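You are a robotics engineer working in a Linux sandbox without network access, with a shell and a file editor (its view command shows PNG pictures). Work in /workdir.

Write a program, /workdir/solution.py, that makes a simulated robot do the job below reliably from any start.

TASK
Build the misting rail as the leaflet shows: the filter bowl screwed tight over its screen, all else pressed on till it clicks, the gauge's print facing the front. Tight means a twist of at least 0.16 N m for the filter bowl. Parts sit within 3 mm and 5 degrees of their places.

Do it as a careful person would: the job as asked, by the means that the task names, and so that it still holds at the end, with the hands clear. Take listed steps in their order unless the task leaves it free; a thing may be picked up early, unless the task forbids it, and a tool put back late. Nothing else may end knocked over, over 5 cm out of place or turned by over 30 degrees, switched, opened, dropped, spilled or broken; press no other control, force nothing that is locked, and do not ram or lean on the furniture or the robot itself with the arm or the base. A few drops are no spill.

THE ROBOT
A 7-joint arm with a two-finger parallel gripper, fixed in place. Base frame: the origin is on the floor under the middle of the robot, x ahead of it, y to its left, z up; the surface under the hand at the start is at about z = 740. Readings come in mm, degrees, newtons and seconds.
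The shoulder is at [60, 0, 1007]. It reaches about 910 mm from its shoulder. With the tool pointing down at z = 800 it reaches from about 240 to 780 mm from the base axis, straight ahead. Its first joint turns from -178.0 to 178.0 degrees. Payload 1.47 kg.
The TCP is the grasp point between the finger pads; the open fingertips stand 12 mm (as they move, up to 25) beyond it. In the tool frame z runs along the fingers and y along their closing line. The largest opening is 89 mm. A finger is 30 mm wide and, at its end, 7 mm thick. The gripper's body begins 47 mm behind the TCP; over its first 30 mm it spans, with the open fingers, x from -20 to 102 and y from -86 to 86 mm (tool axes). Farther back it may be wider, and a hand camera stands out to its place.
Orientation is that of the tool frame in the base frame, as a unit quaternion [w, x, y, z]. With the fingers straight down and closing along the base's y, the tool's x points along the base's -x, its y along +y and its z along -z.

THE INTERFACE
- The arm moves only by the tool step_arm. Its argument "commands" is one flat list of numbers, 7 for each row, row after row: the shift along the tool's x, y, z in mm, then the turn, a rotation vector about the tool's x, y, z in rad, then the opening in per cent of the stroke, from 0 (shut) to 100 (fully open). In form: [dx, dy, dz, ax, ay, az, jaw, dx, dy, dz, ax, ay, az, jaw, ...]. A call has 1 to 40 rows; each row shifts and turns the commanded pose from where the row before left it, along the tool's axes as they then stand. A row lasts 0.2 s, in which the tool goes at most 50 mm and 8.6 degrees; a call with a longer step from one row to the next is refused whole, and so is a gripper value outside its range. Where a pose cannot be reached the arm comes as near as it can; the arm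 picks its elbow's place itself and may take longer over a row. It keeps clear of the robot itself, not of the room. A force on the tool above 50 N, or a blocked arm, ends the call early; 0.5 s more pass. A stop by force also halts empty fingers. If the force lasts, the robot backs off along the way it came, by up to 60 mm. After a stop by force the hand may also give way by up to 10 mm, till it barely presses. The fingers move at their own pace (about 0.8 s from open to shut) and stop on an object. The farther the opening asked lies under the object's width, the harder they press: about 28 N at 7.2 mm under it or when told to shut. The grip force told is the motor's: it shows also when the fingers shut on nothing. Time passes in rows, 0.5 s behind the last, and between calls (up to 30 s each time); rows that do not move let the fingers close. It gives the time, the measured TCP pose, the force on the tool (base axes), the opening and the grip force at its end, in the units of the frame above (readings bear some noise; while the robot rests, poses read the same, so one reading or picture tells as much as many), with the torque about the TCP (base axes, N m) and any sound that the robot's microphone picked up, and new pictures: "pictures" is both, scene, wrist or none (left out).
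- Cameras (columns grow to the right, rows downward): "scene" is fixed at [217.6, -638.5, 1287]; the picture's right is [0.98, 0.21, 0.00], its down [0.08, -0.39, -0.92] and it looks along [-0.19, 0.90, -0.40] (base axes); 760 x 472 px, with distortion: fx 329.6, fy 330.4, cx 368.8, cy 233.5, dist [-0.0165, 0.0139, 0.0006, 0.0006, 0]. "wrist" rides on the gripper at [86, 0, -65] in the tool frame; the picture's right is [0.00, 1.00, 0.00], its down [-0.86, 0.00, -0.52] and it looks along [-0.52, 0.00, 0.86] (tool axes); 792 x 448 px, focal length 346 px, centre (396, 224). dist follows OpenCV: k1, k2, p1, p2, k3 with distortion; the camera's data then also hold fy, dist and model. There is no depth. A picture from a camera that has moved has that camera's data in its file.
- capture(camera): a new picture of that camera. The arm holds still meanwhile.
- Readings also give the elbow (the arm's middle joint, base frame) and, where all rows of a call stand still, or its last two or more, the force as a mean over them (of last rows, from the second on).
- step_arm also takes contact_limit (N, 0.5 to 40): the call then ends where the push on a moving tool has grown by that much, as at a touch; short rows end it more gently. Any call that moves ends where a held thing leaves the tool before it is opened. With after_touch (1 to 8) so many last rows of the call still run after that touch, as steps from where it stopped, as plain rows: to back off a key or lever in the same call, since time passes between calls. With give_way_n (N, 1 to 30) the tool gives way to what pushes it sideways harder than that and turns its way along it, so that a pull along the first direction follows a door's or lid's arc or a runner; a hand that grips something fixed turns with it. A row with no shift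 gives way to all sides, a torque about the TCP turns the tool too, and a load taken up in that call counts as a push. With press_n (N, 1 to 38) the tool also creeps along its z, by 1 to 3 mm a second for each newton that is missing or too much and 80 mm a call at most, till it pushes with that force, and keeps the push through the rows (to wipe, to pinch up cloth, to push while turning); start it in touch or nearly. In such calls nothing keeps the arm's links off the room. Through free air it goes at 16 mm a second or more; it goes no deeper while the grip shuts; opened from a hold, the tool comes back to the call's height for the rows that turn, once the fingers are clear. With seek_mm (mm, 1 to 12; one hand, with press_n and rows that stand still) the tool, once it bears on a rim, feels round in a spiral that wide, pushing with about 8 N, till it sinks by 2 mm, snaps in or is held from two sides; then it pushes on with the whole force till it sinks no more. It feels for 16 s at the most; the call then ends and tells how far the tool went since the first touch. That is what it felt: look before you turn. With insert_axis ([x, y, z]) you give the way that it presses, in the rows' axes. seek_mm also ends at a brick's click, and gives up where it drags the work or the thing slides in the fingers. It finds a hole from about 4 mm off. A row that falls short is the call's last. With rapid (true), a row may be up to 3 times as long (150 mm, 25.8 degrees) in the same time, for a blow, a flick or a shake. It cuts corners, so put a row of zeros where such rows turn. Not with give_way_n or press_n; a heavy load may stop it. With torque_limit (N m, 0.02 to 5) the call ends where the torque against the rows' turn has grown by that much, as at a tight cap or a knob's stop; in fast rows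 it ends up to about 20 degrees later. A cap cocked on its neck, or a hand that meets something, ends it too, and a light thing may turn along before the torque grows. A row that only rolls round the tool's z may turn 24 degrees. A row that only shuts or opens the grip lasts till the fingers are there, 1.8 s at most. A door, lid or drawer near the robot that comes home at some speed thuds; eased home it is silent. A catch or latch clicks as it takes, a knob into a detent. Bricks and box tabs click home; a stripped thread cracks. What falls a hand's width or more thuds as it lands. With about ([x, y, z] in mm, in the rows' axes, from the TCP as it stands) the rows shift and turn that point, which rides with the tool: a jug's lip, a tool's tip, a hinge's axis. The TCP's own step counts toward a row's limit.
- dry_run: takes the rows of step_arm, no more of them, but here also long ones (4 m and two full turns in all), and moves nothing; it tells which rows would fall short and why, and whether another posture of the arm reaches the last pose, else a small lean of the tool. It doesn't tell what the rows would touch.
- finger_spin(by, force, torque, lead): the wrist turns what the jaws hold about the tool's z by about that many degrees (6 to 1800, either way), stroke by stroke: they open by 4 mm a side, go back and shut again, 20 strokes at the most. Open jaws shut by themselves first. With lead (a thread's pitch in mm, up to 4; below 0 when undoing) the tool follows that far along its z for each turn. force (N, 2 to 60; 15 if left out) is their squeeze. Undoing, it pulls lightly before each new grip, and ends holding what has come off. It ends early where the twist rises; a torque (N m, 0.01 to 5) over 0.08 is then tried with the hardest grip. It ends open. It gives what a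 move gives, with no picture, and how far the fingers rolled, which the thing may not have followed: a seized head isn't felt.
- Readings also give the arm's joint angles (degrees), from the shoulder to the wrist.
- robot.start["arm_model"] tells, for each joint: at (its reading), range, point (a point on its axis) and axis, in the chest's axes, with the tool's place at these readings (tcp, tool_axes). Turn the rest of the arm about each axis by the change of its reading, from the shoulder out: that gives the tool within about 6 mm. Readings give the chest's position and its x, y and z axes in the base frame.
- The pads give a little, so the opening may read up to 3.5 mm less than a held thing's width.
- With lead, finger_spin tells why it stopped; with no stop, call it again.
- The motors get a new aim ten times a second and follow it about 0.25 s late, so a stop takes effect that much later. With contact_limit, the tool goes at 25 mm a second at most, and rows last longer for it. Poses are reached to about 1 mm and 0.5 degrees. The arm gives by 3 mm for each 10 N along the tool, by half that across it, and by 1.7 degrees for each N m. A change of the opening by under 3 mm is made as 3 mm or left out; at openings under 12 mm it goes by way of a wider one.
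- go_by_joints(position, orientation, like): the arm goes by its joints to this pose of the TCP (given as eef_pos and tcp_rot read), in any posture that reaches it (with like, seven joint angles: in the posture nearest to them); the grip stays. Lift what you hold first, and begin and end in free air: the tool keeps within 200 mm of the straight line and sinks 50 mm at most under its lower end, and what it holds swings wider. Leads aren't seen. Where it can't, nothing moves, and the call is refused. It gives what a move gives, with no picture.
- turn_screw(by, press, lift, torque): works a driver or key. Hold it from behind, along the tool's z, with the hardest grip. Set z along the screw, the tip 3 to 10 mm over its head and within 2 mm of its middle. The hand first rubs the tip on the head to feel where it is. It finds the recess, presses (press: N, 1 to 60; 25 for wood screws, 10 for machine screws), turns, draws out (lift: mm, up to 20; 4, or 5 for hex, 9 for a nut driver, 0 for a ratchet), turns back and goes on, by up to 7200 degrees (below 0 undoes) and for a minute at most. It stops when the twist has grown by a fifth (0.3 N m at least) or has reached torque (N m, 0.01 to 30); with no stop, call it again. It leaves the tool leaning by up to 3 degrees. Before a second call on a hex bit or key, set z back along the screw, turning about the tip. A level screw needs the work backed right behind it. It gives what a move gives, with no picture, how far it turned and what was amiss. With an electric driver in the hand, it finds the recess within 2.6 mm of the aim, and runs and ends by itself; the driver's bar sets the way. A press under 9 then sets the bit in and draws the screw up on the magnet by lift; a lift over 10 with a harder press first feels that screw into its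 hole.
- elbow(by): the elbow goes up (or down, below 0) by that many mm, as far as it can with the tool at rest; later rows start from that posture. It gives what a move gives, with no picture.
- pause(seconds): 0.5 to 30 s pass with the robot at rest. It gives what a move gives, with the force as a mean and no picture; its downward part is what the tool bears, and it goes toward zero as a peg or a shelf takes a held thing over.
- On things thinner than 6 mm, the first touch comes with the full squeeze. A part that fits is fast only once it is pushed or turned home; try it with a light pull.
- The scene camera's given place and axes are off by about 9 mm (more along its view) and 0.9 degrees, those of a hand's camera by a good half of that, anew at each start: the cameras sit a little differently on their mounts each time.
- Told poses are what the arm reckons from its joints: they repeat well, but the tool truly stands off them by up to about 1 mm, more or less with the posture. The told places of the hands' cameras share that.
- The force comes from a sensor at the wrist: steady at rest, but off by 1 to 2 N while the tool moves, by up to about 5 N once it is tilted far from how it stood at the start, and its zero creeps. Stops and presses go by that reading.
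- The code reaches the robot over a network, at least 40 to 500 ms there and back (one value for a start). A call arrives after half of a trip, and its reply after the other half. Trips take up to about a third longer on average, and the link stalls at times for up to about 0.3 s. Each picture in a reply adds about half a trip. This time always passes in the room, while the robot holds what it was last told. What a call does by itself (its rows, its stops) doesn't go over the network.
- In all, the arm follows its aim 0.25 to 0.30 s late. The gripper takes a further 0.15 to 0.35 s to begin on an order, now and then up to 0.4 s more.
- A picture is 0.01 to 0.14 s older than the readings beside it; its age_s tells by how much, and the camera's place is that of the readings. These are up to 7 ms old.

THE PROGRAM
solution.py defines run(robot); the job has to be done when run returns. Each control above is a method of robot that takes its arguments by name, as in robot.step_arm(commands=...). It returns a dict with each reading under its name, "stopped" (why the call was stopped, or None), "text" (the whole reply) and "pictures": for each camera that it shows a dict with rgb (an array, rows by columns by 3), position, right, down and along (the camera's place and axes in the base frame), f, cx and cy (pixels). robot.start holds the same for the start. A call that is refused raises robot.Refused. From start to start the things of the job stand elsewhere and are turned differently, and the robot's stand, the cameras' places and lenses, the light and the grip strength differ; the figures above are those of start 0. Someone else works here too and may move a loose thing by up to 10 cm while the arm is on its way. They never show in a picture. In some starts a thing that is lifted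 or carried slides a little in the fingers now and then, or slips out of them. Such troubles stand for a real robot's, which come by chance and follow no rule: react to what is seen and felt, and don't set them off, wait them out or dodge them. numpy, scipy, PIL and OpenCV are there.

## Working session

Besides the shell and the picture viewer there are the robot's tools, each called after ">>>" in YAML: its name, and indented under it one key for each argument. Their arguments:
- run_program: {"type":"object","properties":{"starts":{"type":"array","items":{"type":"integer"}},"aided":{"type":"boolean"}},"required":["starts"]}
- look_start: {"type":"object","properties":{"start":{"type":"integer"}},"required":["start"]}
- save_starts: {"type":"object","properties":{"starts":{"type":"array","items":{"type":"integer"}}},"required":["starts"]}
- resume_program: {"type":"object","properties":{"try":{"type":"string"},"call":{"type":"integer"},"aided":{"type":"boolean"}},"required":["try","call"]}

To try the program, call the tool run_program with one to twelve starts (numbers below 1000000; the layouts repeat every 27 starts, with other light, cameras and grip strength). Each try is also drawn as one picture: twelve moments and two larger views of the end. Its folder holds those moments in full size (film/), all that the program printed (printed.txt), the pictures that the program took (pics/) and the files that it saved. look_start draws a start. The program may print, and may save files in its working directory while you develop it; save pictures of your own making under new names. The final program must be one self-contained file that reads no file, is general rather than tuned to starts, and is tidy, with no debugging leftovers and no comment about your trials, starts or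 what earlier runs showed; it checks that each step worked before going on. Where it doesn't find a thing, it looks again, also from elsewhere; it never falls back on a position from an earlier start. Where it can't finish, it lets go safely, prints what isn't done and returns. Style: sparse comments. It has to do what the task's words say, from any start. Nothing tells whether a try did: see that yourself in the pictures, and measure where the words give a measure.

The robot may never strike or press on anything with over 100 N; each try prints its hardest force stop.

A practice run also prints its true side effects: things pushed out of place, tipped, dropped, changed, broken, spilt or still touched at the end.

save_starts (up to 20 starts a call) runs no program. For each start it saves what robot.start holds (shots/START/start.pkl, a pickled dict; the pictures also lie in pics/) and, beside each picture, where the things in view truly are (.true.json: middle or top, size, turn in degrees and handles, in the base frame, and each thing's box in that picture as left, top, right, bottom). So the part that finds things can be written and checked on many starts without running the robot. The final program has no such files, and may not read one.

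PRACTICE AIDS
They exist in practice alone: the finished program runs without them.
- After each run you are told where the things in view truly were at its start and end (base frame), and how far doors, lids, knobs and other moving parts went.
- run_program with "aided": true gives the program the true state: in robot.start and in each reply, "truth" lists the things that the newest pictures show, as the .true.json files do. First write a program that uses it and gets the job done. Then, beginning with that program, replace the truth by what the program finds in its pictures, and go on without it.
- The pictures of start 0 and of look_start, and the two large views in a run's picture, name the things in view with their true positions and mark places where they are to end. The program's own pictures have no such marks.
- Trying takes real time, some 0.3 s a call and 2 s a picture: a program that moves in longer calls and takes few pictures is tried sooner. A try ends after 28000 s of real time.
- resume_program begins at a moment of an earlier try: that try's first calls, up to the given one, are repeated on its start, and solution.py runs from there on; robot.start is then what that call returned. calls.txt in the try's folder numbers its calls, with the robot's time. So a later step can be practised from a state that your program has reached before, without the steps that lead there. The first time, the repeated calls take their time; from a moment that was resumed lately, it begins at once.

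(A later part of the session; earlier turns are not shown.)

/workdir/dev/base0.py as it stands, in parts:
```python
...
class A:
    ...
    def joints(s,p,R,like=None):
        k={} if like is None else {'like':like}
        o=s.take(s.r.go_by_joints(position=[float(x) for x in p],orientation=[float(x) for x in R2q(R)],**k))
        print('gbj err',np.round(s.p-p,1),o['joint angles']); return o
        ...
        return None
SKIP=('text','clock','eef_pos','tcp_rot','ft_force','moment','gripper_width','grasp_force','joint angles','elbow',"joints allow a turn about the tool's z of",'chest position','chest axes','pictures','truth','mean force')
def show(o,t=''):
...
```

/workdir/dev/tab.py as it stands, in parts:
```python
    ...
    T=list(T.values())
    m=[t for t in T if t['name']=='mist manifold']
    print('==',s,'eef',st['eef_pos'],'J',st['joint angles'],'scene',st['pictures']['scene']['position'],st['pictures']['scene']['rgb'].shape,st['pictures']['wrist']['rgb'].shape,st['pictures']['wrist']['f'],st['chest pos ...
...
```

View /workdir/pics/m.png

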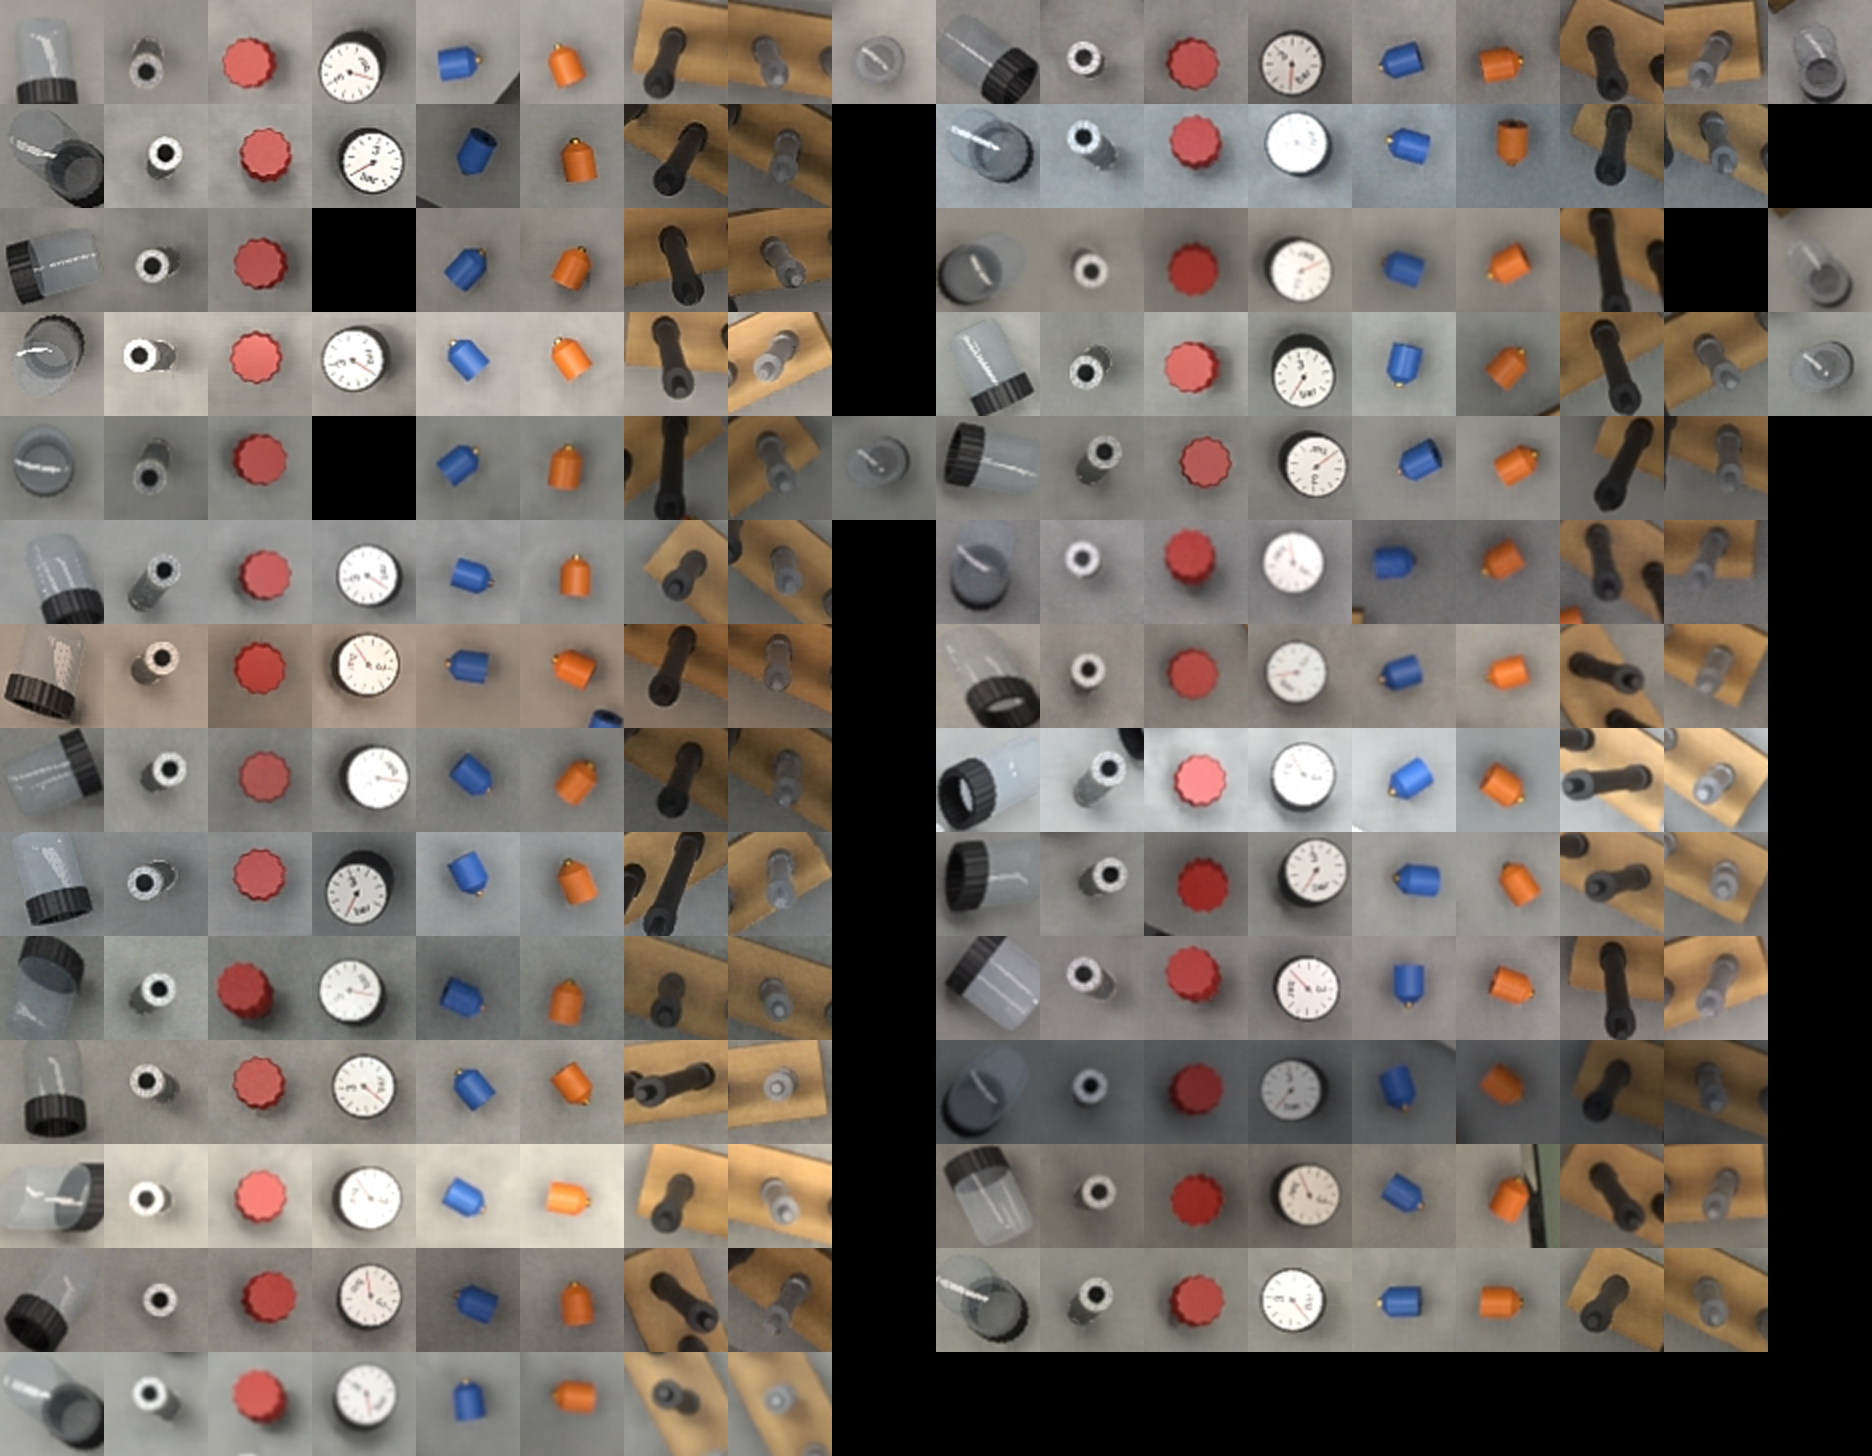

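```bash
mkdir -p /workdir/src && cd /workdir && cat > src/1_shapes.py <<'E'
"""Builds the misting rail. Lengths are in mm, angles in degrees, forces in N."""
import itertools

import cv2
import numpy as np
from scipy import ndimage
from scipy.optimize import least_squares
from scipy.spatial.transform import Rotation

BENCH = 740.0
RAIL_TOP = 776.0
PEG_FOOT = 755.0
UP = np.array([0.0, 0.0, 1.0])

# Along the manifold: the filter head, then the six spigots.
STATIONS = (-135.1, -80.0, -25.0, 25.0, 67.0, 109.0, 151.0)


class Trouble(Exception):
    """A step did not work out; the message says how."""


def norm(v):
    return np.linalg.norm(v, axis=-1)


def unit(v):
    return v / np.maximum(norm(v), 1e-9)[..., None]


def heading(angle):
    a = np.radians(angle)
    return np.stack([np.cos(a), np.sin(a), 0.0 * a], -1)


def bearing(v):
    return np.degrees(np.arctan2(v[..., 1], v[..., 0]))


def wrap(angle):
    return (angle + 180.0) % 360.0 - 180.0


def turn(vector):
    return Rotation.from_rotvec(vector, degrees=True).as_matrix()


def turn_between(a, b):
    """The rotation vector from frame a to frame b, in a's axes."""
    return Rotation.from_matrix(a.T @ b).as_rotvec(degrees=True)


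def frame(axis):
    """A frame with the given z axis; its x is as near to level as can be."""
    x = np.cross(UP, axis) if abs(axis[2]) < 0.99 else np.cross([0.0, 1.0, 0.0], axis)
    return np.column_stack([unit(x), np.cross(axis, unit(x)), axis])


class Shape:
    """A solid of revolution: rows of radius, height and the colour up to the next row."""

    def __init__(self, rows, bulk, grip=None, clear_from=np.inf, bore=0.0):
        self.profile = np.array([row[:2] for row in rows], float)
        self.colours = [row[2] for row in rows[:-1]]
        self.bulk = bulk
        self.grip = grip
        self.clear_from = clear_from
        self.bore = bore
        self.radius, self.length = self.profile.max(0)

    def seen(self, points, eye):
        """Which points the solid itself does not hide from the eye."""
        steps = np.geomspace(0.5, 1.5 * max(self.length, 2 * self.radius), 18)
        ray = points[:, None] + unit(eye - points)[:, None] * steps[:, None]
        heights = self.profile[:, 1] + 1e-6 * np.arange(len(self.profile))
        wall = np.interp(ray[..., 2], heights, self.profile[:, 0], 0, 0)
        out = norm(ray[..., :2])
        return ~((out < wall - 0.12) & (out >= self.bore) & (ray[..., 2] < self.clear_from)).any(1)

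    def outline(self, eye, spacing):
        """Points and tangents of the rims and silhouettes that show from the eye."""
        points, tangents = [], []
        rims = list(self.profile[self.profile[:, 0] > 0])
        if self.bore:
            rims.append((self.bore, self.clear_from))
        for r, z in rims:
            angles = np.linspace(0, 360, int(6.3 * r / spacing) + 4, endpoint=False)
            points.append(r * heading(angles) + z * UP)
            tangents.append(heading(angles + 90))
        for (r0, z0), (r1, z1) in zip(self.profile, self.profile[1:]):
            if z1 - z0 < 2:
                continue
            graze = (r0 + (r1 - r0) / (z1 - z0) * (eye[2] - z0)) / max(norm(eye[:2]), 1e-6)
            if abs(graze) >= 1:
                continue
            share = np.linspace(0.08, 0.92, int((z1 - z0) / spacing) + 2)[:, None]
            for side in (-1, 1):
                out = heading(bearing(eye) + side * np.degrees(np.arccos(graze)))
                edge = out * (r1 - r0) + (z1 - z0) * UP
                points.append(out * r0 + z0 * UP + share * edge)
                tangents.append(np.tile(unit(edge), (len(share), 1)))
        points, tangents = np.vstack(points), np.vstack(tangents)
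        shown = self.seen(points, eye)
        return points[shown], tangents[shown]

    def patches(self, eye):
        """For each colour, surface points that face the eye and the area that each shows."""
        found = {}
        out = heading(np.arange(0.0, 360.0, 30.0))
        for (r0, z0), (r1, z1), colour in zip(self.profile, self.profile[1:], self.colours):
            if colour is None:
                continue
            for share in (0.3, 0.7):
                r = r0 + share * (r1 - r0)
                points = r * out + (z0 + share * (z1 - z0)) * UP
                area = r * ((out * (z1 - z0) - (r1 - r0) * UP) * unit(eye - points)).sum(1)
                found.setdefault(colour, []).append(np.column_stack([points, area]))
        for colour, rows in found.items():
            rows = np.vstack(rows)
            rows = rows[rows[:, 3] > 0]
            rows = rows[self.seen(rows[:, :3], eye)]
            if len(rows):
                yield colour, rows[:, :3], rows[:, 3]


def riser_shape(length, colour):
    rows = [(0, 0, 'dark'), (4.3, 0, colour), (8.45, 0, colour), (8.45, 13, None), (6.4, 13, colour),
            (6.4, length - 6.3, None), (7.9, length - 6.3, colour), (7.9, length, colour),
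            (3.85, length, colour), (3.85, length + 9, None), (2.6, length + 12, None), (0, length + 12)]
    return Shape(rows, [(8.5, 0, length), (4, length, length + 12)], grip=(15.8, 13, length))


def nozzle_shape(colour):
    rows = [(0, 0, None), (4.3, 0, colour), (10, 0, colour), (10, 19, colour), (4.5, 24, None),
            (2.7, 24, None), (2.7, 27, None), (0, 27)]
    return Shape(rows, [(10, 0, 21), (5, 21, 27)], grip=(20, 0, 19))


# bulk: cylinders (radius, from, to) that enclose it; grip: the width and the stretch to hold.
SHAPES = {
    'filter screen': Shape(
        [(0, 0, 'dark'), (5.5, 0, 'light'), (9.6, 0, 'grey'), (9.6, 34, 'light'), (5.5, 34, 'dark'), (0, 34)],
        [(9.6, 0, 34)], grip=(19.2, 0, 34)),
    'filter bowl': Shape(
        [(0, 0, None), (14.8, 0, 'dark'), (19.3, 0, 'dark'), (19.3, 14, None), (18, 14, 'glass'),
         (18, 48, None), (16.5, 53.5, None), (0, 54)],
        [(19.3, 0, 54)], grip=(37.5, 0, 49), clear_from=14, bore=14.8),
    'valve wheel': Shape(
        [(0, 0, 'dark'), (4.3, 0, 'red'), (8.8, 0, 'red'), (8.8, 14.5, 'red'), (16.3, 14.5, 'red'),
         (16.3, 23, 'red'), (14.2, 26, 'red'), (0, 26)],
        [(9, 0, 14.5), (16.5, 14.5, 26)], grip=(32.5, 14.5, 23.5)),
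    'pressure gauge': Shape(
        [(0, 0, 'dark'), (4.3, 0, 'brass'), (10.2, 0, 'brass'), (10.2, 13.6, 'dark'), (20, 13.6, 'dark'),
         (20, 28.7, None), (17.9, 30, 'light'), (0, 30)],
        [(11, 0, 13.6), (20, 13.6, 30)], grip=(40, 13.6, 28.7)),
    'short riser': riser_shape(55, 'grey'),
    'long riser': riser_shape(95, 'dark'),
    'orange nozzle': nozzle_shape('orange'),
    'blue nozzle': nozzle_shape('blue'),
    'filter head': Shape(
        [(14.2, 0, 'dark'), (14.2, 7.8, 'dark'), (4.85, 7.8, 'dark'), (4.85, 17.7, None), (3, 21, None), (0, 21)],
        [(14.2, 0, 8), (5, 8, 21)]),
    'spigot': Shape(
        [(3.85, 0, 'brass'), (3.85, 9, 'brass'), (2.57, 12, 'brass'), (0, 12)], [(4, 0, 12)]),
}


class Part:
    """A round part; foot is the middle of its lower end and rot's z its axis."""

    def __init__(self, kind, foot, rot):
        self.kind, self.foot, self.rot = kind, np.array(foot, float), rot
        self.shape = SHAPES[kind]

    @property
    def axis(self):
        return self.rot[:, 2]

    @property
    def middle(self):
        return self.foot + self.axis * self.shape.length / 2

    def carried(self, pos, rot):
        """This part, given in the frame (pos, rot), in that frame's parent."""
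        return Part(self.kind, pos + rot @ self.foot, rot @ self.rot)

    def within(self, pos, rot):
        return Part(self.kind, (self.foot - pos) @ rot, rot.T @ self.rot)

    def nudged(self, shift, spin=(0.0, 0.0, 0.0)):
        rot = turn(spin) @ self.rot
        return Part(self.kind, self.middle + shift - rot[:, 2] * self.shape.length / 2, rot)

    def distance(self, points):
        offset = points - self.foot
        z = offset @ self.axis
        out = np.sqrt(np.maximum((offset * offset).sum(-1) - z * z, 0))
        return np.min([np.maximum(out - r, np.maximum(low - z, z - high))
                       for r, low, high in self.shape.bulk], 0)


class Block:
    """A box, given by two corners in the frame (origin, rot)."""

    def __init__(self, origin, rot, low, high):
        self.origin, self.rot = origin, rot
        self.low, self.high = np.array(low, float), np.array(high, float)

    def distance(self, points):
        local = (points - self.origin) @ self.rot
        beyond = np.maximum(self.low - local, local - self.high)
        return norm(np.maximum(beyond, 0)) + np.minimum(beyond.max(-1), 0)

    def corners(self):
        return self.origin + np.array(list(itertools.product(*zip(self.low, self.high)))) @ self.rot.T


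class Rail:
    """The manifold; its front is at -y when the filter head is at -x."""

    def __init__(self, x, y, yaw):
        self.pose = np.array([x, y, yaw])
        self.origin, self.rot = np.array([x, y, RAIL_TOP]), turn(yaw * UP)
        self.stations = [Part('spigot' if i else 'filter head', self.origin + s * self.rot[:, 0], self.rot)
                         for i, s in enumerate(STATIONS)]
        self.plate = Block(self.origin, self.rot, (-170, -40, -36), (175, 40, -30))
        self.body = Block(self.origin, self.rot, (-161, -21, -36), (166, 21, 0))
        self.inlet = Block(self.origin, self.rot, (-183, -9, -26), (-160, 9, -6))
        self.solids = [self.plate, self.body, self.inlet] + self.stations


def resting(kind, spot, axis, floor=BENCH):
    """The part at rest with its middle over the spot."""
    shape = SHAPES[kind]
    low = min(z * axis[2] - r * norm(axis[:2]) for r, z in shape.profile)
    foot = np.array([*(spot[:2] - axis[:2] * shape.length / 2), floor - low])
    return Part(kind, foot, frame(axis))
E
cat > src/2_vision.py <<'E'


# Colours as log brightness, log red/green and log blue/green against the bench: mean, spread.
COLOURS = {
    'red': ((-0.15, 0.85, 0.0), (0.6, 0.42, 0.17)),
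    'orange': ((0.0, 0.68, -0.75), (0.6, 0.24, 0.36)),
    'blue': ((-0.25, -0.5, 0.5), (0.7, 0.33, 0.22)),
    'brass': ((-0.1, 0.22, -0.75), (0.9, 0.2, 0.45)),
    'wood': ((-0.05, 0.3, -0.5), (0.5, 0.12, 0.2)),
    'dark': ((-1.3, 0.0, 0.0), (0.7, 0.3, 0.3)),
    'light': ((0.6, 0.0, 0.0), (0.38, 0.15, 0.15)),
    'grey': ((-0.35, 0.0, 0.0), (0.35, 0.15, 0.15)),
    'glass': ((-0.05, 0.0, 0.03), (0.35, 0.12, 0.12)),
}


def fingertip(opening):
    """How far the fingertips stand beyond the TCP."""
    return np.sqrt(54.7 ** 2 - (opening / 2 - 9.4) ** 2) - 30.04


def quaternion_frame(q):
    return Rotation.from_quat(np.roll(q, -1)).as_matrix()


class Camera:
    """What is learnt of the wrist camera: its mounting error and how the bench looks in it."""

    def __init__(self):
        self.mount = np.zeros(6)
        self.bench = np.full(3, 128.0)

    def balance(self, views):
        pixels = np.vstack([v.rgb[:290:4, ::4].reshape(-1, 3) for v in views]) + 8.0
        logs = np.log(pixels)
        centre = np.median(logs, 0)
        for _ in range(8):
            off = logs - centre
            near = (np.abs(off.mean(1)) < 0.3) & (np.ptp(off, axis=1) < 0.08)
            centre = np.median(logs[near], 0) if near.any() else centre
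        self.bench = np.exp(centre)


class View:
    """One picture of the wrist camera."""

    def __init__(self, reply, camera):
        picture = reply['pictures']['wrist']
        self.camera, self.rgb = camera, picture['rgb']
        self.told_pos = np.array(picture['position'], float)
        u, _, vt = np.linalg.svd(np.column_stack([picture['right'], picture['down'], picture['along']]))
        self.told_rot = u @ vt
        self.focal, self.centre = picture['f'], np.array([picture['cx'], picture['cy']]) - 0.5
        self.tool_pos, self.tool_rot = np.array(reply['eef_pos'], float), quaternion_frame(reply['tcp_rot'])
        self.opening = reply['gripper_width']
        self.size = np.array(self.rgb.shape[1::-1])
        self.maps = {}

    def pose(self, mount=None):
        mount = self.camera.mount if mount is None else mount
        return self.told_pos + self.told_rot @ mount[:3], self.told_rot @ turn(mount[3:])

    def project(self, points, mount=None):
        pos, rot = self.pose(mount)
        local = (points - pos) @ rot
        return self.focal * local[..., :2] / np.maximum(local[..., 2:], 1.0) + self.centre

    def rays(self, pixels):
        flat = (pixels - self.centre) / self.focal
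        return np.concatenate([flat, np.ones_like(flat[..., :1])], -1) @ self.pose()[1].T

    def point_at(self, pixels, height):
        pos, rays = self.pose()[0], self.rays(pixels)
        return pos + rays * (height - pos[2]) / np.minimum(rays[..., 2:], -0.05)

    def scale(self, point):
        """Pixels for each mm at the point."""
        pos, rot = self.pose()
        return self.focal / max((point - pos) @ rot[:, 2], 1.0)

    def shows(self, points, margin=6):
        """Which points are in the picture and not behind a finger."""
        pixels = self.project(points)
        shown = ((pixels > margin) & (pixels < self.size - margin)).all(-1)
        eye = (self.pose()[0] - self.tool_pos) @ self.tool_rot
        local = (points - self.tool_pos) @ self.tool_rot
        tip = fingertip(self.opening)
        for x in (17, 8, 0, -8, -17):
            share = (eye[0] - x) / np.maximum(eye[0] - local[..., 0], 1e-3)
            y, z = np.abs(eye[1] + share * (local[..., 1] - eye[1])), eye[2] + share * (local[..., 2] - eye[2])
            beside = y - self.opening / 2
            shown &= ~((share < 1) & (z < tip + 3) & (beside > -1.5) & (beside < 11 + 0.45 * (tip - z))
                       & (np.abs(local[..., 1]) > self.opening / 2 + 2.5))
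        return shown

    def map(self, name):
        if name not in self.maps:
            self.maps[name] = self.make_map(name).astype(np.float32)
        return self.maps[name]

    def make_map(self, name):
        if name == 'smooth':
            return cv2.GaussianBlur(np.sqrt((self.rgb + 4.0) / self.camera.bench) * 190, (0, 0), 0.7)
        if name == 'tone':
            ratio = (cv2.GaussianBlur(self.rgb.astype(np.float32), (0, 0), 0.6) + 8) / self.camera.bench
            red, green, blue = np.log(ratio).transpose(2, 0, 1)
            return np.dstack([np.log(ratio.mean(2)), red - green, blue - green])
        if name == 'edge':
            # Edge strength from 0 to 1, as a vector at twice the edge normal's angle.
            dx, dy = (cv2.Sobel(self.map('smooth'), -1, *d) / 8 for d in ((1, 0), (0, 1)))
            double = np.dstack([(dx * dx - dy * dy).sum(2), 2 * (dx * dy).sum(2)])
            power = norm(double)[..., None]
            return double / (power + 1e-6) * np.sqrt(power) / (np.sqrt(power) + 7)
        mean, spread = COLOURS[name]
        off = (self.map('tone') - np.float32(mean)) / np.float32(spread)
        if name in ('dark', 'light'):
            off[..., 0] *= off[..., 0] * mean[0] < 0
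        return 1 / (1 + (off * off).sum(2) ** 2 / 2)

    def sample(self, name, pixels):
        at = np.clip(np.rint(pixels), 0, self.size - 1).astype(int)
        return self.map(name)[at[..., 1], at[..., 0]]

    def normals(self, points, tangents):
        pixels = self.project(points)
        along = unit(self.project(points + 0.1 * tangents) - pixels)
        return pixels, along[:, ::-1] * [-1, 1]

    def edge_offsets(self, pixels, normals, reach):
        """How far along each normal the likeliest edge lies, and its strength."""
        steps = np.arange(-reach - 1, reach + 1.01, 0.25)
        at = (pixels[:, None] + normals[:, None] * steps[:, None]).astype(np.float32)
        lines = cv2.remap(self.map('smooth'), at[..., 0], at[..., 1], cv2.INTER_CUBIC)
        slope, steps = norm(lines[:, 4:] - lines[:, :-4]), steps[2:-2]
        peak = (slope[:, 1:-1] >= slope[:, :-2]) & (slope[:, 1:-1] > slope[:, 2:])
        merit = np.minimum(slope[:, 1:-1], 25) * peak * np.exp(-(steps[1:-1] / reach) ** 2)
        best, rows = merit.argmax(1) + 1, np.arange(len(pixels))
        a, b, c = (slope[rows, best + k] for k in (-1, 0, 1))
        offsets = steps[best] + 0.125 * np.clip((a - c) / np.minimum(a - 2 * b + c, -1e-6), -1, 1)
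        return offsets, b * (merit.max(1) > 0)


def unhidden(view, points, screens):
    shown = view.shows(points)
    if screens and len(points):
        eye = view.pose()[0]
        ray = points[:, None] + unit(eye - points)[:, None] * np.arange(4.0, min(norm(eye - points[0]), 220), 6)[:, None]
        for solid in screens:
            shown &= (solid.distance(ray) > 0.5).all(1)
    return shown


def outline(view, part, screens=(), pixels_apart=3.0):
    """The part's edges that the view shows, in the part's frame, and their share of all."""
    eye = (view.pose()[0] - part.foot) @ part.rot
    spacing = max(pixels_apart / view.scale(part.middle), part.shape.radius / 8)
    points, tangents = part.shape.outline(eye, spacing)
    shown = unhidden(view, part.foot + points @ part.rot.T, screens)
    return points[shown], tangents[shown], shown.mean()


def match(view, part, reach=0.0, screens=()):
    """How well the part fits the picture (0 to 1) at the best shift within reach, and that shift."""
    points, tangents, share = outline(view, part, screens)
    if share < 0.45:
        return None, np.zeros(2)
    pixels, normals = view.normals(part.foot + points @ part.rot.T, tangents @ part.rot.T)
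    double = np.column_stack([normals[:, 0] ** 2 - normals[:, 1] ** 2, 2 * normals[:, 0] * normals[:, 1]])
    patches = []
    for colour, spots, area in part.shape.patches((view.pose()[0] - part.foot) @ part.rot):
        spots = part.foot + spots @ part.rot.T
        shown = unhidden(view, spots, screens)
        if shown.any():
            weight = area[shown] / np.sqrt(area[shown].sum())
            patches.append((colour, view.project(spots[shown]), weight))
    total = sum(weight.sum() for _, _, weight in patches) + 1e-6

    def merit(shifts):
        edges = (view.sample('edge', pixels + shifts[:, None]) * double).sum(2).mean(1)
        colours = sum(view.sample(c, at + shifts[:, None]) @ weight for c, at, weight in patches) / total
        return np.sqrt(np.maximum(edges, 1e-3) * np.maximum(colours, 1e-3))

    best, reach = np.zeros(2), reach * view.scale(part.middle)
    step = max(1.0, reach / 7)
    while True:
        line = np.arange(-round(reach / step), round(reach / step) + 1) * step
        shifts = best + np.stack(np.meshgrid(line, line), -1).reshape(-1, 2)
        merits = merit(shifts)
        best = shifts[merits.argmax()]
        if step <= 1:
            return float(merits.max()), best
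        reach, step = step, max(1.0, step / 3)


def slid(view, part, shift):
    """The part moved on its level by a shift in the picture."""
    return part.nudged(view.point_at(view.project(part.middle) + shift, part.middle[2]) - part.middle)


def fit(views, model, spread, reaches=(4, 3, 2, 1.5), screens=()):
    """Fits the edges of model(x) = (parts, camera mount) to the views; x is about 0 +- spread."""
    spread = np.array(spread, float)
    x = np.zeros(len(spread))
    for reach in reaches:
        parts, mount = model(x)
        varied = [model(x + step) for step in 0.01 * np.eye(len(x))]
        slopes, offsets, weights = [], [], []
        for view, (i, part) in itertools.product(views, enumerate(parts)):
            points, tangents, _ = outline(view, part, screens, 2.0)
            if len(points) < 5:
                continue
            world = part.foot + points @ part.rot.T
            normals = view.normals(world, tangents @ part.rot.T)[1]
            pixels = view.project(world, mount)
            offset, strength = view.edge_offsets(pixels, normals, reach)
            moved = [view.project(p[i].foot + points @ p[i].rot.T, m) for p, m in varied]
            slopes.append(((np.array(moved) - pixels) * normals).sum(2).T / 0.01)
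            offsets.append(offset)
            weights.append(np.clip((strength - 3) / 12, 0, 1))
        if not slopes:
            break
        slopes, offsets, weights = np.vstack(slopes), np.concatenate(offsets), np.concatenate(weights)
        prior, step = 4 / spread ** 2, np.zeros(len(x))
        for _ in range(5):
            robust = weights / (1 + ((offsets - slopes @ step) * 3 / reach) ** 2)
            step = np.linalg.solve(slopes.T @ (slopes * robust[:, None]) + np.diag(prior),
                                   slopes.T @ (robust * offsets) - prior * x)
        x += step
    return x


def settle(views, part, screens=(), reaches=(4, 3, 2, 1.5)):
    """Refines the place and heading of a part that is at rest."""
    def model(x):
        return [part.nudged([x[0], x[1], 0.0], x[2] * UP)], None
    spin = 15 if abs(part.axis[2]) < 0.9 else 1e-3
    return model(fit(views, model, (6, 6, spin), reaches, screens))[0][0]
E
cat > dev/env.py <<'E'
import glob,pickle,sys,time
for f in sorted(glob.glob('/workdir/src/*.py')): exec(compile(open(f).read(),f,'exec'))
np.set_printoptions(precision=2,suppress=True,linewidth=200)
TR=pickle.load(open('/workdir/sv/truth.pkl','rb'))
def load(s,n=4):
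    L=pickle.load(open(f'/workdir/sv/{s}.pkl','rb')); cam=Camera(); V=[View(o,cam) for o in L[:n]]; cam.balance(V); return V
def tpart(t):
    ax=UP if t.get('tilt',0)<45 else heading(t['yaw'])
    return resting(t['name'],np.array(t['centre']),ax,PEG_FOOT if 'riser' in t['name'] and t['centre'][2]>780 else BENCH)
def trail(s):
    m=[t for t in TR[s] if t['name']=='mist manifold'][0]; c=np.array(m['centre'])+3.2*heading(m['yaw']); return Rail(c[0],c[1],m['yaw'])
def crop(v,parts,centre=None,sz=100,sc=3,pts=None):
    c=v.project(parts[0].middle if centre is None else centre)
    M=np.array([[sc,0,sc*(sz/2-c[0])],[0,sc,sc*(sz/2-c[1])]])
    im=cv2.warpAffine((255*(v.rgb[...,::-1]/255.)**.8).astype(np.uint8),M,(int(sz*sc),int(sz*sc)),flags=cv2.INTER_CUBIC)
    P=[p.foot+outline(v,p)[0]@p.rot.T for p in parts]+([pts] if pts is not None else [])
    for X in P:
        for p in v.project(X)@M[:,:2].T+M[:,2]: cv2.circle(im,(int(p[0]*8),int(p[1]*8)),5,(0,255,0),-1,cv2.LINE_AA,3)
    return im
def sheet(ims,cols,fn='/workdir/pics/m.png'):
    ims=list(ims)
    while len(ims)%cols: ims.append(0*ims[0])
    cv2.imwrite(fn,np.vstack([np.hstack(ims[i:i+cols]) for i in range(0,len(ims),cols)]))
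def label(im,t): cv2.putText(im,t,(3,14),0,.45,(0,255,255),1); return im
E
cat > dev/t1.py <<'E'
exec(open('/workdir/dev/env.py').read())
C={};S={}
t0=time.time()
for s in range(27):
    V=load(s)
    ps=[tpart(t) for t in TR[s] if t['name'] in SHAPES]+trail(s).stations[:3]
    for p in ps:
        for v in V:
            m,sh=match(v,p,14)
            if m is None: continue
            S.setdefault((p.kind,abs(p.axis[2])>.5),[]).append(m)
            q=slid(v,p,sh)
            for c,sp,a in q.shape.patches((v.pose()[0]-q.foot)@q.rot):
                w=q.foot+sp@q.rot.T; ok=v.shows(w)&(a>.4*a.max())
                if ok.any(): C.setdefault((p.kind,c),[]).append(np.median(v.sample('tone',v.project(w[ok])),0))
print(time.time()-t0)
for k,x in sorted(C.items()): print(k,len(x),*np.percentile(x,[5,50,95],axis=0).T)
for k,x in sorted(S.items()): print(k,len(x),np.percentile(x,[0,5,25,50,95]))
E
python dev/t1.py
```

```text
15.880373239517212
('blue nozzle', 'blue') 106 [-0.51 -0.36 -0.24] [-0.5  -0.41 -0.32] [0.46 0.52 0.55]
('filter bowl', 'dark') 65 [-1.67 -1.05 -0.91] [-0.02 -0.    0.02] [-0.01  0.03  0.05]
('filter bowl', 'glass') 65 [-0.51 -0.08  0.04] [-0.05 -0.03 -0.02] [0.02 0.04 0.07]
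('filter head', 'dark') 69 [-1.   -0.77 -0.42] [-0.01  0.01  0.03] [0.01 0.03 0.05]
('filter screen', 'dark') 66 [-2.02 -1.44 -1.02] [-0.05 -0.01  0.02] [-0.01  0.02  0.05]
('filter screen', 'grey') 68 [-0.67 -0.55 -0.32] [-0.03 -0.01  0.01] [-0.02 -0.    0.01]
('filter screen', 'light') 67 [-0.03  0.16  0.4 ] [-0.02 -0.    0.  ] [0.01 0.02 0.04]
('long riser', 'dark') 79 [-1.5  -1.22 -0.89] [0.02 0.1  0.14] [-0.17 -0.1  -0.02]
('orange nozzle', 'orange') 94 [-0.41 -0.24 -0.1 ] [0.49 0.59 0.62] [-0.79 -0.66 -0.56]
('pressure gauge', 'brass') 13 [-1.9  -1.64 -1.45] [0.02 0.1  0.16] [-0.23 -0.09 -0.02]
('pressure gauge', 'dark') 70 [-1.52 -1.29 -0.69] [-0.02  0.01  0.03] [-0.02 -0.    0.02]
('pressure gauge', 'light') 71 [0.25 0.42 0.57] [-0.03  0.02  0.03] [-0.02 -0.    0.06]
('short riser', 'grey') 79 [-0.78 -0.61 -0.14] [0.02 0.06 0.09] [-0.08 -0.04  0.  ]
('spigot', 'brass') 146 [-0.94 -0.48  0.41] [-0.    0.15  0.22] [-0.62 -0.27 -0.05]
('valve wheel', 'red') 66 [-0.64 -0.3  -0.1 ] [0.62 0.91 1.09] [-0.08 -0.04 -0.01]
('blue nozzle', np.False_) 106 [0.39 0.51 0.58 0.61 0.7 ]
('filter bowl', np.False_) 45 [0.51 0.54 0.56 0.6  0.7 ]
('filter bowl', np.True_) 20 [0.21 0.45 0.51 0.54 0.63]
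('filter head', np.True_) 69 [0.49 0.54 0.67 0.72 0.82]
('filter screen', np.True_) 68 [0.54 0.57 0.62 0.67 0.77]
('long riser', np.True_) 80 [0.57 0.62 0.66 0.69 0.77]
('orange nozzle', np.False_) 96 [0.05 0.4  0.51 0.54 0.64]
('pressure gauge', np.True_) 71 [0.65 0.69 0.75 0.79 0.85]
('short riser', np.True_) 79 [0.3  0.45 0.49 0.53 0.6 ]
('spigot', np.True_) 146 [0.19 0.25 0.44 0.53 0.61]
('valve wheel', np.True_) 66 [0.53 0.58 0.65 0.71 0.77]
```

```bash
cd /workdir && python - <<'E'
import re
s=open('src/2_vision.py').read()
a=s.index("COLOURS = {"); b=s.index("}\n",a)+2
s=s[:a]+"""COLOURS = {
    'red': ((-0.4, 0.88, -0.04), (0.7, 0.42, 0.2)),
    'orange': ((-0.3, 0.6, -0.66), (0.7, 0.2, 0.3)),
    'blue': ((-0.4, -0.41, 0.52), (0.7, 0.26, 0.24)),
    'brass': ((-0.3, 0.17, -0.55), (1.2, 0.22, 0.42)),
    'wood': ((-0.15, 0.28, -0.45), (0.6, 0.13, 0.2)),
    'dark': ((-1.05, 0.0, 0.0), (0.55, 0.25, 0.25)),
    'light': ((0.3, 0.0, 0.0), (0.33, 0.15, 0.15)),
    'grey': ((-0.55, 0.0, 0.0), (0.4, 0.17, 0.17)),
    'glass': ((-0.15, -0.02, 0.04), (0.45, 0.12, 0.12)),
}
"""+s[b:]
open('src/2_vision.py','w').write(s)
E
cat > dev/t2.py <<'E'
exec(open('/workdir/dev/env.py').read())
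def cloud(views):
    sift=cv2.SIFT_create(contrastThreshold=0.02)
    F=[]
    for v in views:
        g=np.clip(v.map('smooth').mean(2),0,255).astype(np.uint8)
        k,d=sift.detectAndCompute(g,None); F.append((unit(v.rays(np.array([p.pt for p in k]))),d))
    out=[]
    for (i,j) in itertools.combinations(range(len(views)),2):
        a,b=views[i].pose()[0],views[j].pose()[0]
        ms=[m for m,n in cv2.BFMatcher().knnMatch(F[i][1],F[j][1],k=2) if m.distance<.8*n.distance]
        ra=F[i][0][[m.queryIdx for m in ms]]; rb=F[j][0][[m.trainIdx for m in ms]]
        n=np.cross(ra,rb); nn=(n*n).sum(1)+1e-9
        ta=(np.cross(b-a,rb)*n).sum(1)/nn; tb=(np.cross(b-a,ra)*n).sum(1)/nn
        pa,pb=a+ra*ta[:,None],b+rb*tb[:,None]
        ok=(norm(pa-pb)<8)&(nn>.04)&(ta>150)&(tb>150)
        out.append((pa+pb)[ok]/2)
    return np.vstack(out)
ims=[]
for s in range(27):
    V=load(s); t0=time.time(); P=cloud(V); 
    lf=[t for t in TR[s] if 'misting rail leaflet' in t['name']]
    H=P[P[:,2]>755]
    im=np.zeros((330,330,3),np.uint8)
    for p in P[P[:,2]>720]: cv2.circle(im,(int((1000-p[1])/4),int((1100-p[0])/4)),1,(255,255,255) if p[2]<780 else (0,255,0) if p[2]<850 else (0,0,255),-1)
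    if lf:
        t=lf[0]; a=np.array(t['centre']); u=heading(t['yaw']); n=heading(t['yaw']+90)
        c=[a+u*i*210+n*j*96 for i,j in((1,1),(1,-1),(-1,-1),(-1,1))]
        cv2.polylines(im,[np.int32([((1000-p[1])/4,(1100-p[0])/4) for p in c])],True,(255,128,0))
        loc=np.c_[(H-a)@u,(H-a)@n,H[:,2]]; ok=(abs(loc[:,0])<220)&(abs(loc[:,1]+96-(loc[:,2]-740)*.51)<25)
        if ok.sum()>3: print(s,len(P),ok.sum(),np.percentile(loc[ok,0],[0,100]),np.polyfit(loc[ok,2]-740,loc[ok,1],1),loc[ok,2].max().round(),t['size'],end=' | ' if s%2==0 else '\n')
    ims.append(label(im,str(s)))
sheet(ims[:18],6)
E
python dev/t2.py
```

```text
0 84 41 [-202.49  169.46] [   0.65 -113.85] 893.0 [420.0, 193.0, 265.0] | 1 68 17 [-108.41  165.97] [  0.51 -96.7 ] 907.0 [420.0, 193.0, 265.0]
2 43 15 [-104.67  206.15] [   0.62 -108.25] 901.0 [420.0, 193.0, 265.0] | 3 46 20 [-179.07  191.96] [  0.58 -92.08] 856.0 [420.0, 193.0, 265.0]
4 60 36 [-200.04  174.96] [  0.54 -95.28] 894.0 [420.0, 193.0, 265.0] | 6 133 45 [-201.24  153.28] [  0.54 -89.38] 894.0 [420.0, 193.0, 265.0] | 7 76 21 [-206.86  186.67] [  0.43 -91.47] 847.0 [420.0, 193.0, 265.0]
8 43 14 [-113.53  120.06] [  0.44 -88.  ] 874.0 [420.0, 193.0, 265.0] | 11 82 31 [-144.33  176.59] [  0.47 -98.07] 883.0 [420.0, 193.0, 265.0]
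12 111 46 [-195.01  181.41] [   0.61 -105.37] 858.0 [420.0, 193.0, 265.0] | 14 74 30 [-199.5   159.08] [   0.6  -111.52] 854.0 [420.0, 193.0, 265.0] | 15 121 49 [-199.73  217.21] [  0.43 -82.98] 880.0 [420.0, 193.0, 265.0]
16 73 21 [-192.03  171.92] [  0.52 -99.88] 916.0 [420.0, 193.0, 265.0] | 17 78 37 [-193.41  171.15] [   0.56 -101.4 ] 903.0 [420.0, 193.0, 265.0]
18 71 26 [-171.47  144.09] [  0.35 -83.14] 885.0 [420.0, 193.0, 265.0] | 19 56 16 [-122.68  189.61] [  0.6  -93.12] 921.0 [420.0, 193.0, 265.0]
20 73 26 [-147.52  183.7 ] [  0.55 -92.86] 883.0 [420.0, 193.0, 265.0] | 21 90 42 [-141.84  167.97] [   0.57 -105.35] 873.0 [420.0, 193.0, 265.0]
22 63 29 [-113.95  180.62] [  0.44 -88.04] 871.0 [420.0, 193.0, 265.0] | 23 95 30 [-110.51  190.73] [  0.49 -95.4 ] 857.0 [420.0, 193.0, 265.0]
24 82 20 [-114.77  180.07] [  0.49 -93.23] 882.0 [420.0, 193.0, 265.0] | 
```

View /workdir/pics/m.png

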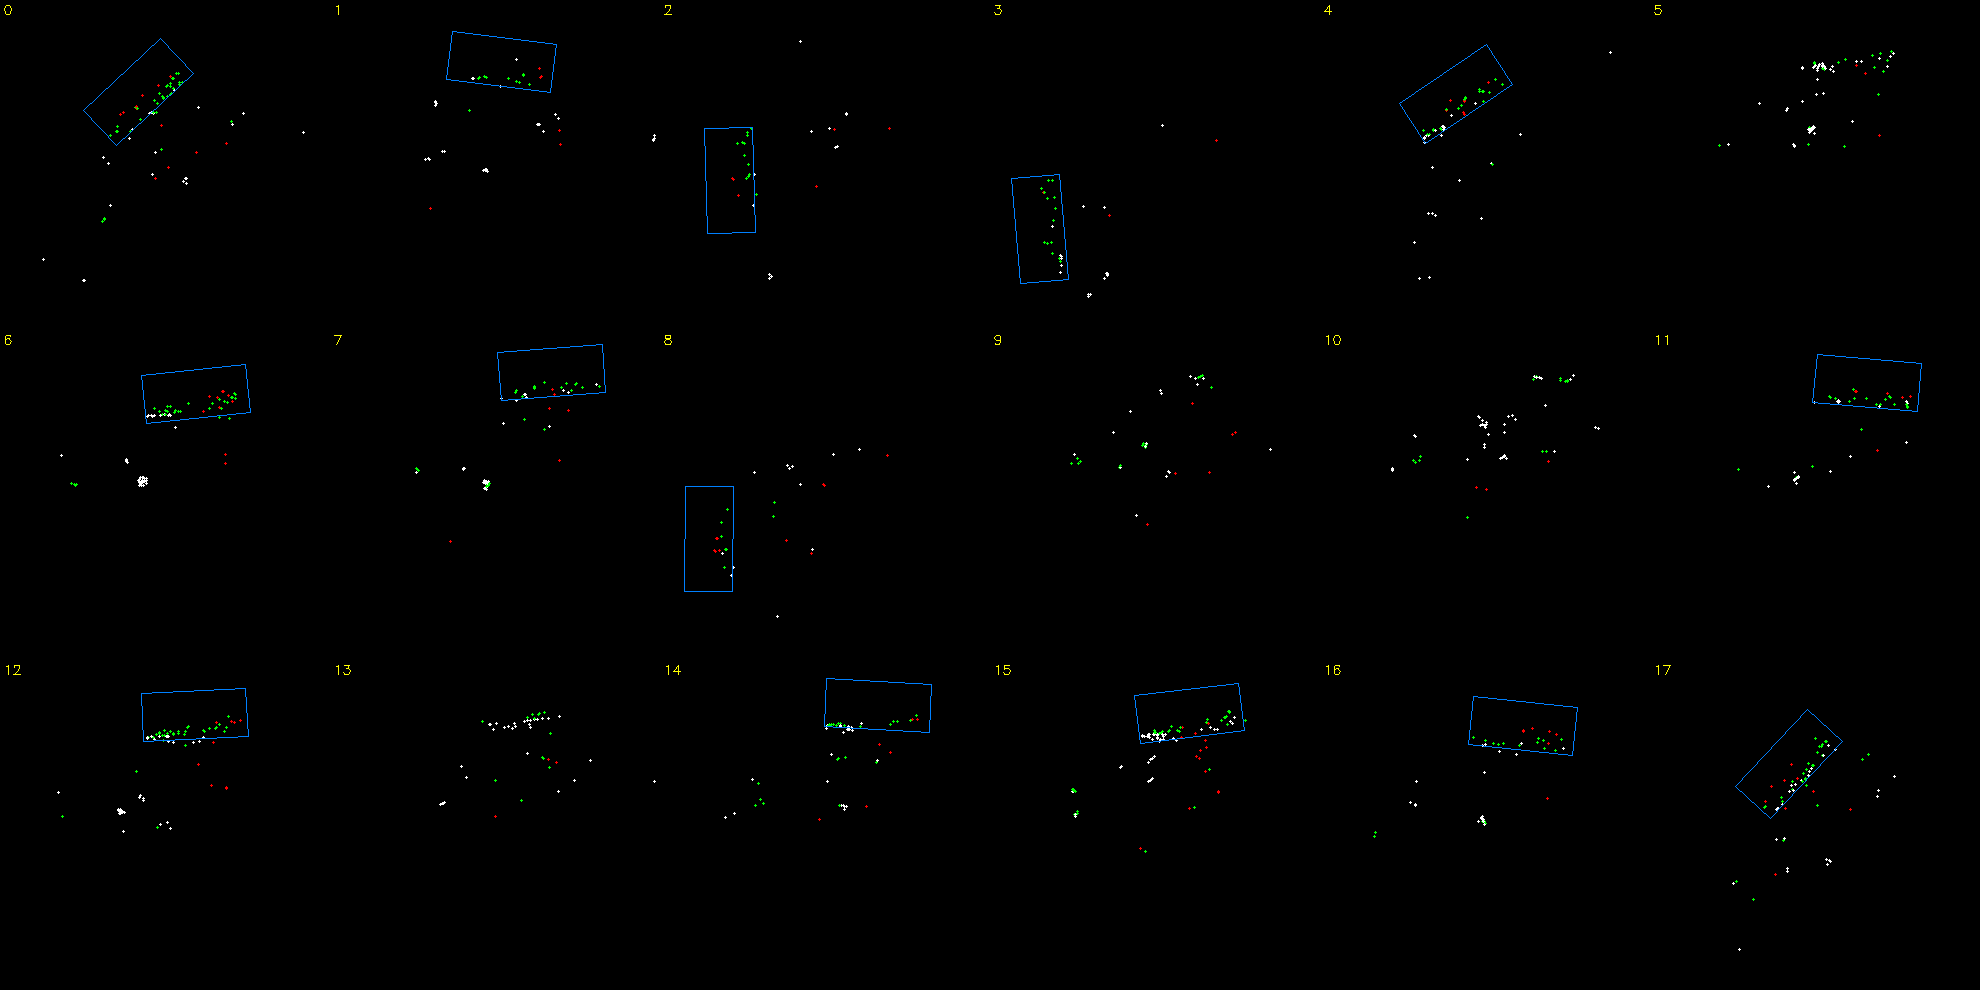

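```bash
cd /workdir && python - <<'E'
import pickle,numpy as np
st=pickle.load(open('shots/0/start.pkl','rb'))
for k,v in st['arm_model'].items(): print(k,v)
print({k:v for k,v in st.items() if k not in('pictures','arm_model','text')})
E
grep -h -i "stopped\|heard" runs/*/printed.txt | sed 's/.*\] //' | sort | uniq -c | sort -rn | head -20 | cut -c1-260; grep -h "^spin\|twist" runs/*/printed.txt | cut -c1-420 | head
```

```text
at [76.19, 1.58, 0.49, 95.41, -0.04, 83.0, -103.26]
range [[-175.0, 175.0], [-116.0, 118.0], [-175.0, 175.0], [-3.0, 181.0], [-175.0, 175.0], [-95.0, 178.0], [-175.0, 175.0]]
point [[60.0, 0.0, 0.0], [60.0, 0.0, 0.0], [61.9, 7.9, 292.9], [74.0, 58.9, 291.4], [154.5, 398.9, 326.7], [154.5, 398.9, 326.7], [172.1, 472.9, 229.7]]
axis [[0.0, 0.0, 1.0], [-0.9711, 0.2386, 0.0], [0.0066, 0.0268, 0.9996], [-0.9731, 0.2304, 0.0002], [0.2286, 0.9659, -0.1217], [-0.9731, 0.2303, -0.0004], [0.0004, 0.0, -1.0]]
slides [False, False, False, False, False, False, False]
tcp [172.1, 472.9, 79.9]
tool_axes [[-1.0, 0.0009, -0.0004], [0.0009, 1.0, 0.0], [0.0004, 0.0, -1.0]]
{'stopped': None, 'clock': 0.0, 'eef_pos': [172.2, 472.9, 1087.1], 'tcp_rot': [0.0, 0.001, 1.0, 0.0], 'ft_force': [0.0, 0.0, 0.0], 'moment': [0.0, 0.0, 0.0], 'gripper_width': 88.8, 'grasp_force': 0.0, 'joint angles': [76.2, 1.6, 0.5, 95.4, 0.0, 83.0, -103.3], 'elbow': [74.1, 59.0, 1297.9], 'chest position': [0.1, 0.1, 1007.0], 'chest axes': [[1.0, -0.0002, 0.0], [0.0002, 1.0, 0.0], [0.0, 0.0, 1.0]]}
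      3 ['heard']
      2 ['stopped in row 10']
      1 | stopped in row 8: the force on the tool changed by as much as w
      1 the twist at the wrist rose to the torque asked for
      1 stopped stopped in row 8: the force on the tool changed by as much as was asked; the commanded pose now lies on the row's line, as far along as the tool got
      1 stopped in row 3: the torque grew by the amount asked; the commanded pose is now the measured one
      1 dict_keys(['stopped', 'text', 'taken', 'truth', 'pictures'])
      1 dict_keys(['stopped', 'text', 'clock', 'eef_pos', 'tcp_rot', 'ft_force', 'moment', 'gripper_width', 'grasp_force', 'joint angles', 'elbow', 'chest position', 'chest axes', 'truth', 'pictures', 'arm_model'])
      1 dict_keys(['stopped', 'text', 'clock', 'eef_pos', 'tcp_rot', 'ft_force', 'moment', 'gripper_width', 'grasp_force', 'joint angles', 'elbow', "joints allow a turn about the tool's z of", 'chest position', 'chest axes', 'stopped in row 8', 'pictures'])
      1 ['stopped in row 9']
      1 ['stopped in row 5']
spin 121.4 [326.9, 621.5, 832.5] F [0.05, -0.05, 0.01] M [-0.01, 0.02, 0.0] w 56.8 0.1 ['fingers rolled: 360.0', 'strokes: 4'] ['fingers rolled', 'strokes']
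spin 152.1 [326.9, 621.7, 830.8] F [0.04, -0.32, -0.07] M [0.01, 0.0, 0.0] w 56.8 0.1 ['fingers rolled: 360.0', 'strokes: 4'] ['fingers rolled', 'strokes']
spin 192.7 [326.0, 621.3, 830.1] F [0.25, 0.12, 0.36] M [-0.02, 0.02, -0.01] w 56.8 0.1 ['fingers rolled: 320.0', 'strokes: 5'] ['fingers rolled', 'strokes']
spin 205.5 [326.6, 621.6, 830.4] F [0.17, 0.24, -0.06] M [-0.01, 0.0, -0.01] w 56.8 0.1 ['fingers rolled: 1.0', 'strokes: 2'] ['fingers rolled', 'strokes']
spin 185.3 [327.6, 620.7, 828.4] F [-0.31, -0.31, -0.35] M [0.01, 0.02, 0.0] w 56.8 0.1 ['fingers rolled: 1000.0', 'strokes: 7'] None
spin 210.7 [327.2, 620.6, 828.9] F [-0.15, 0.1, -0.25] M [-0.04, -0.05, 0.0] w 56.8 0.0 ['fingers rolled: 83.0', 'strokes: 3', 'stopped: the twist at the wrist rose to the torque asked for'] the twist at the wrist rose to the torque asked for
```

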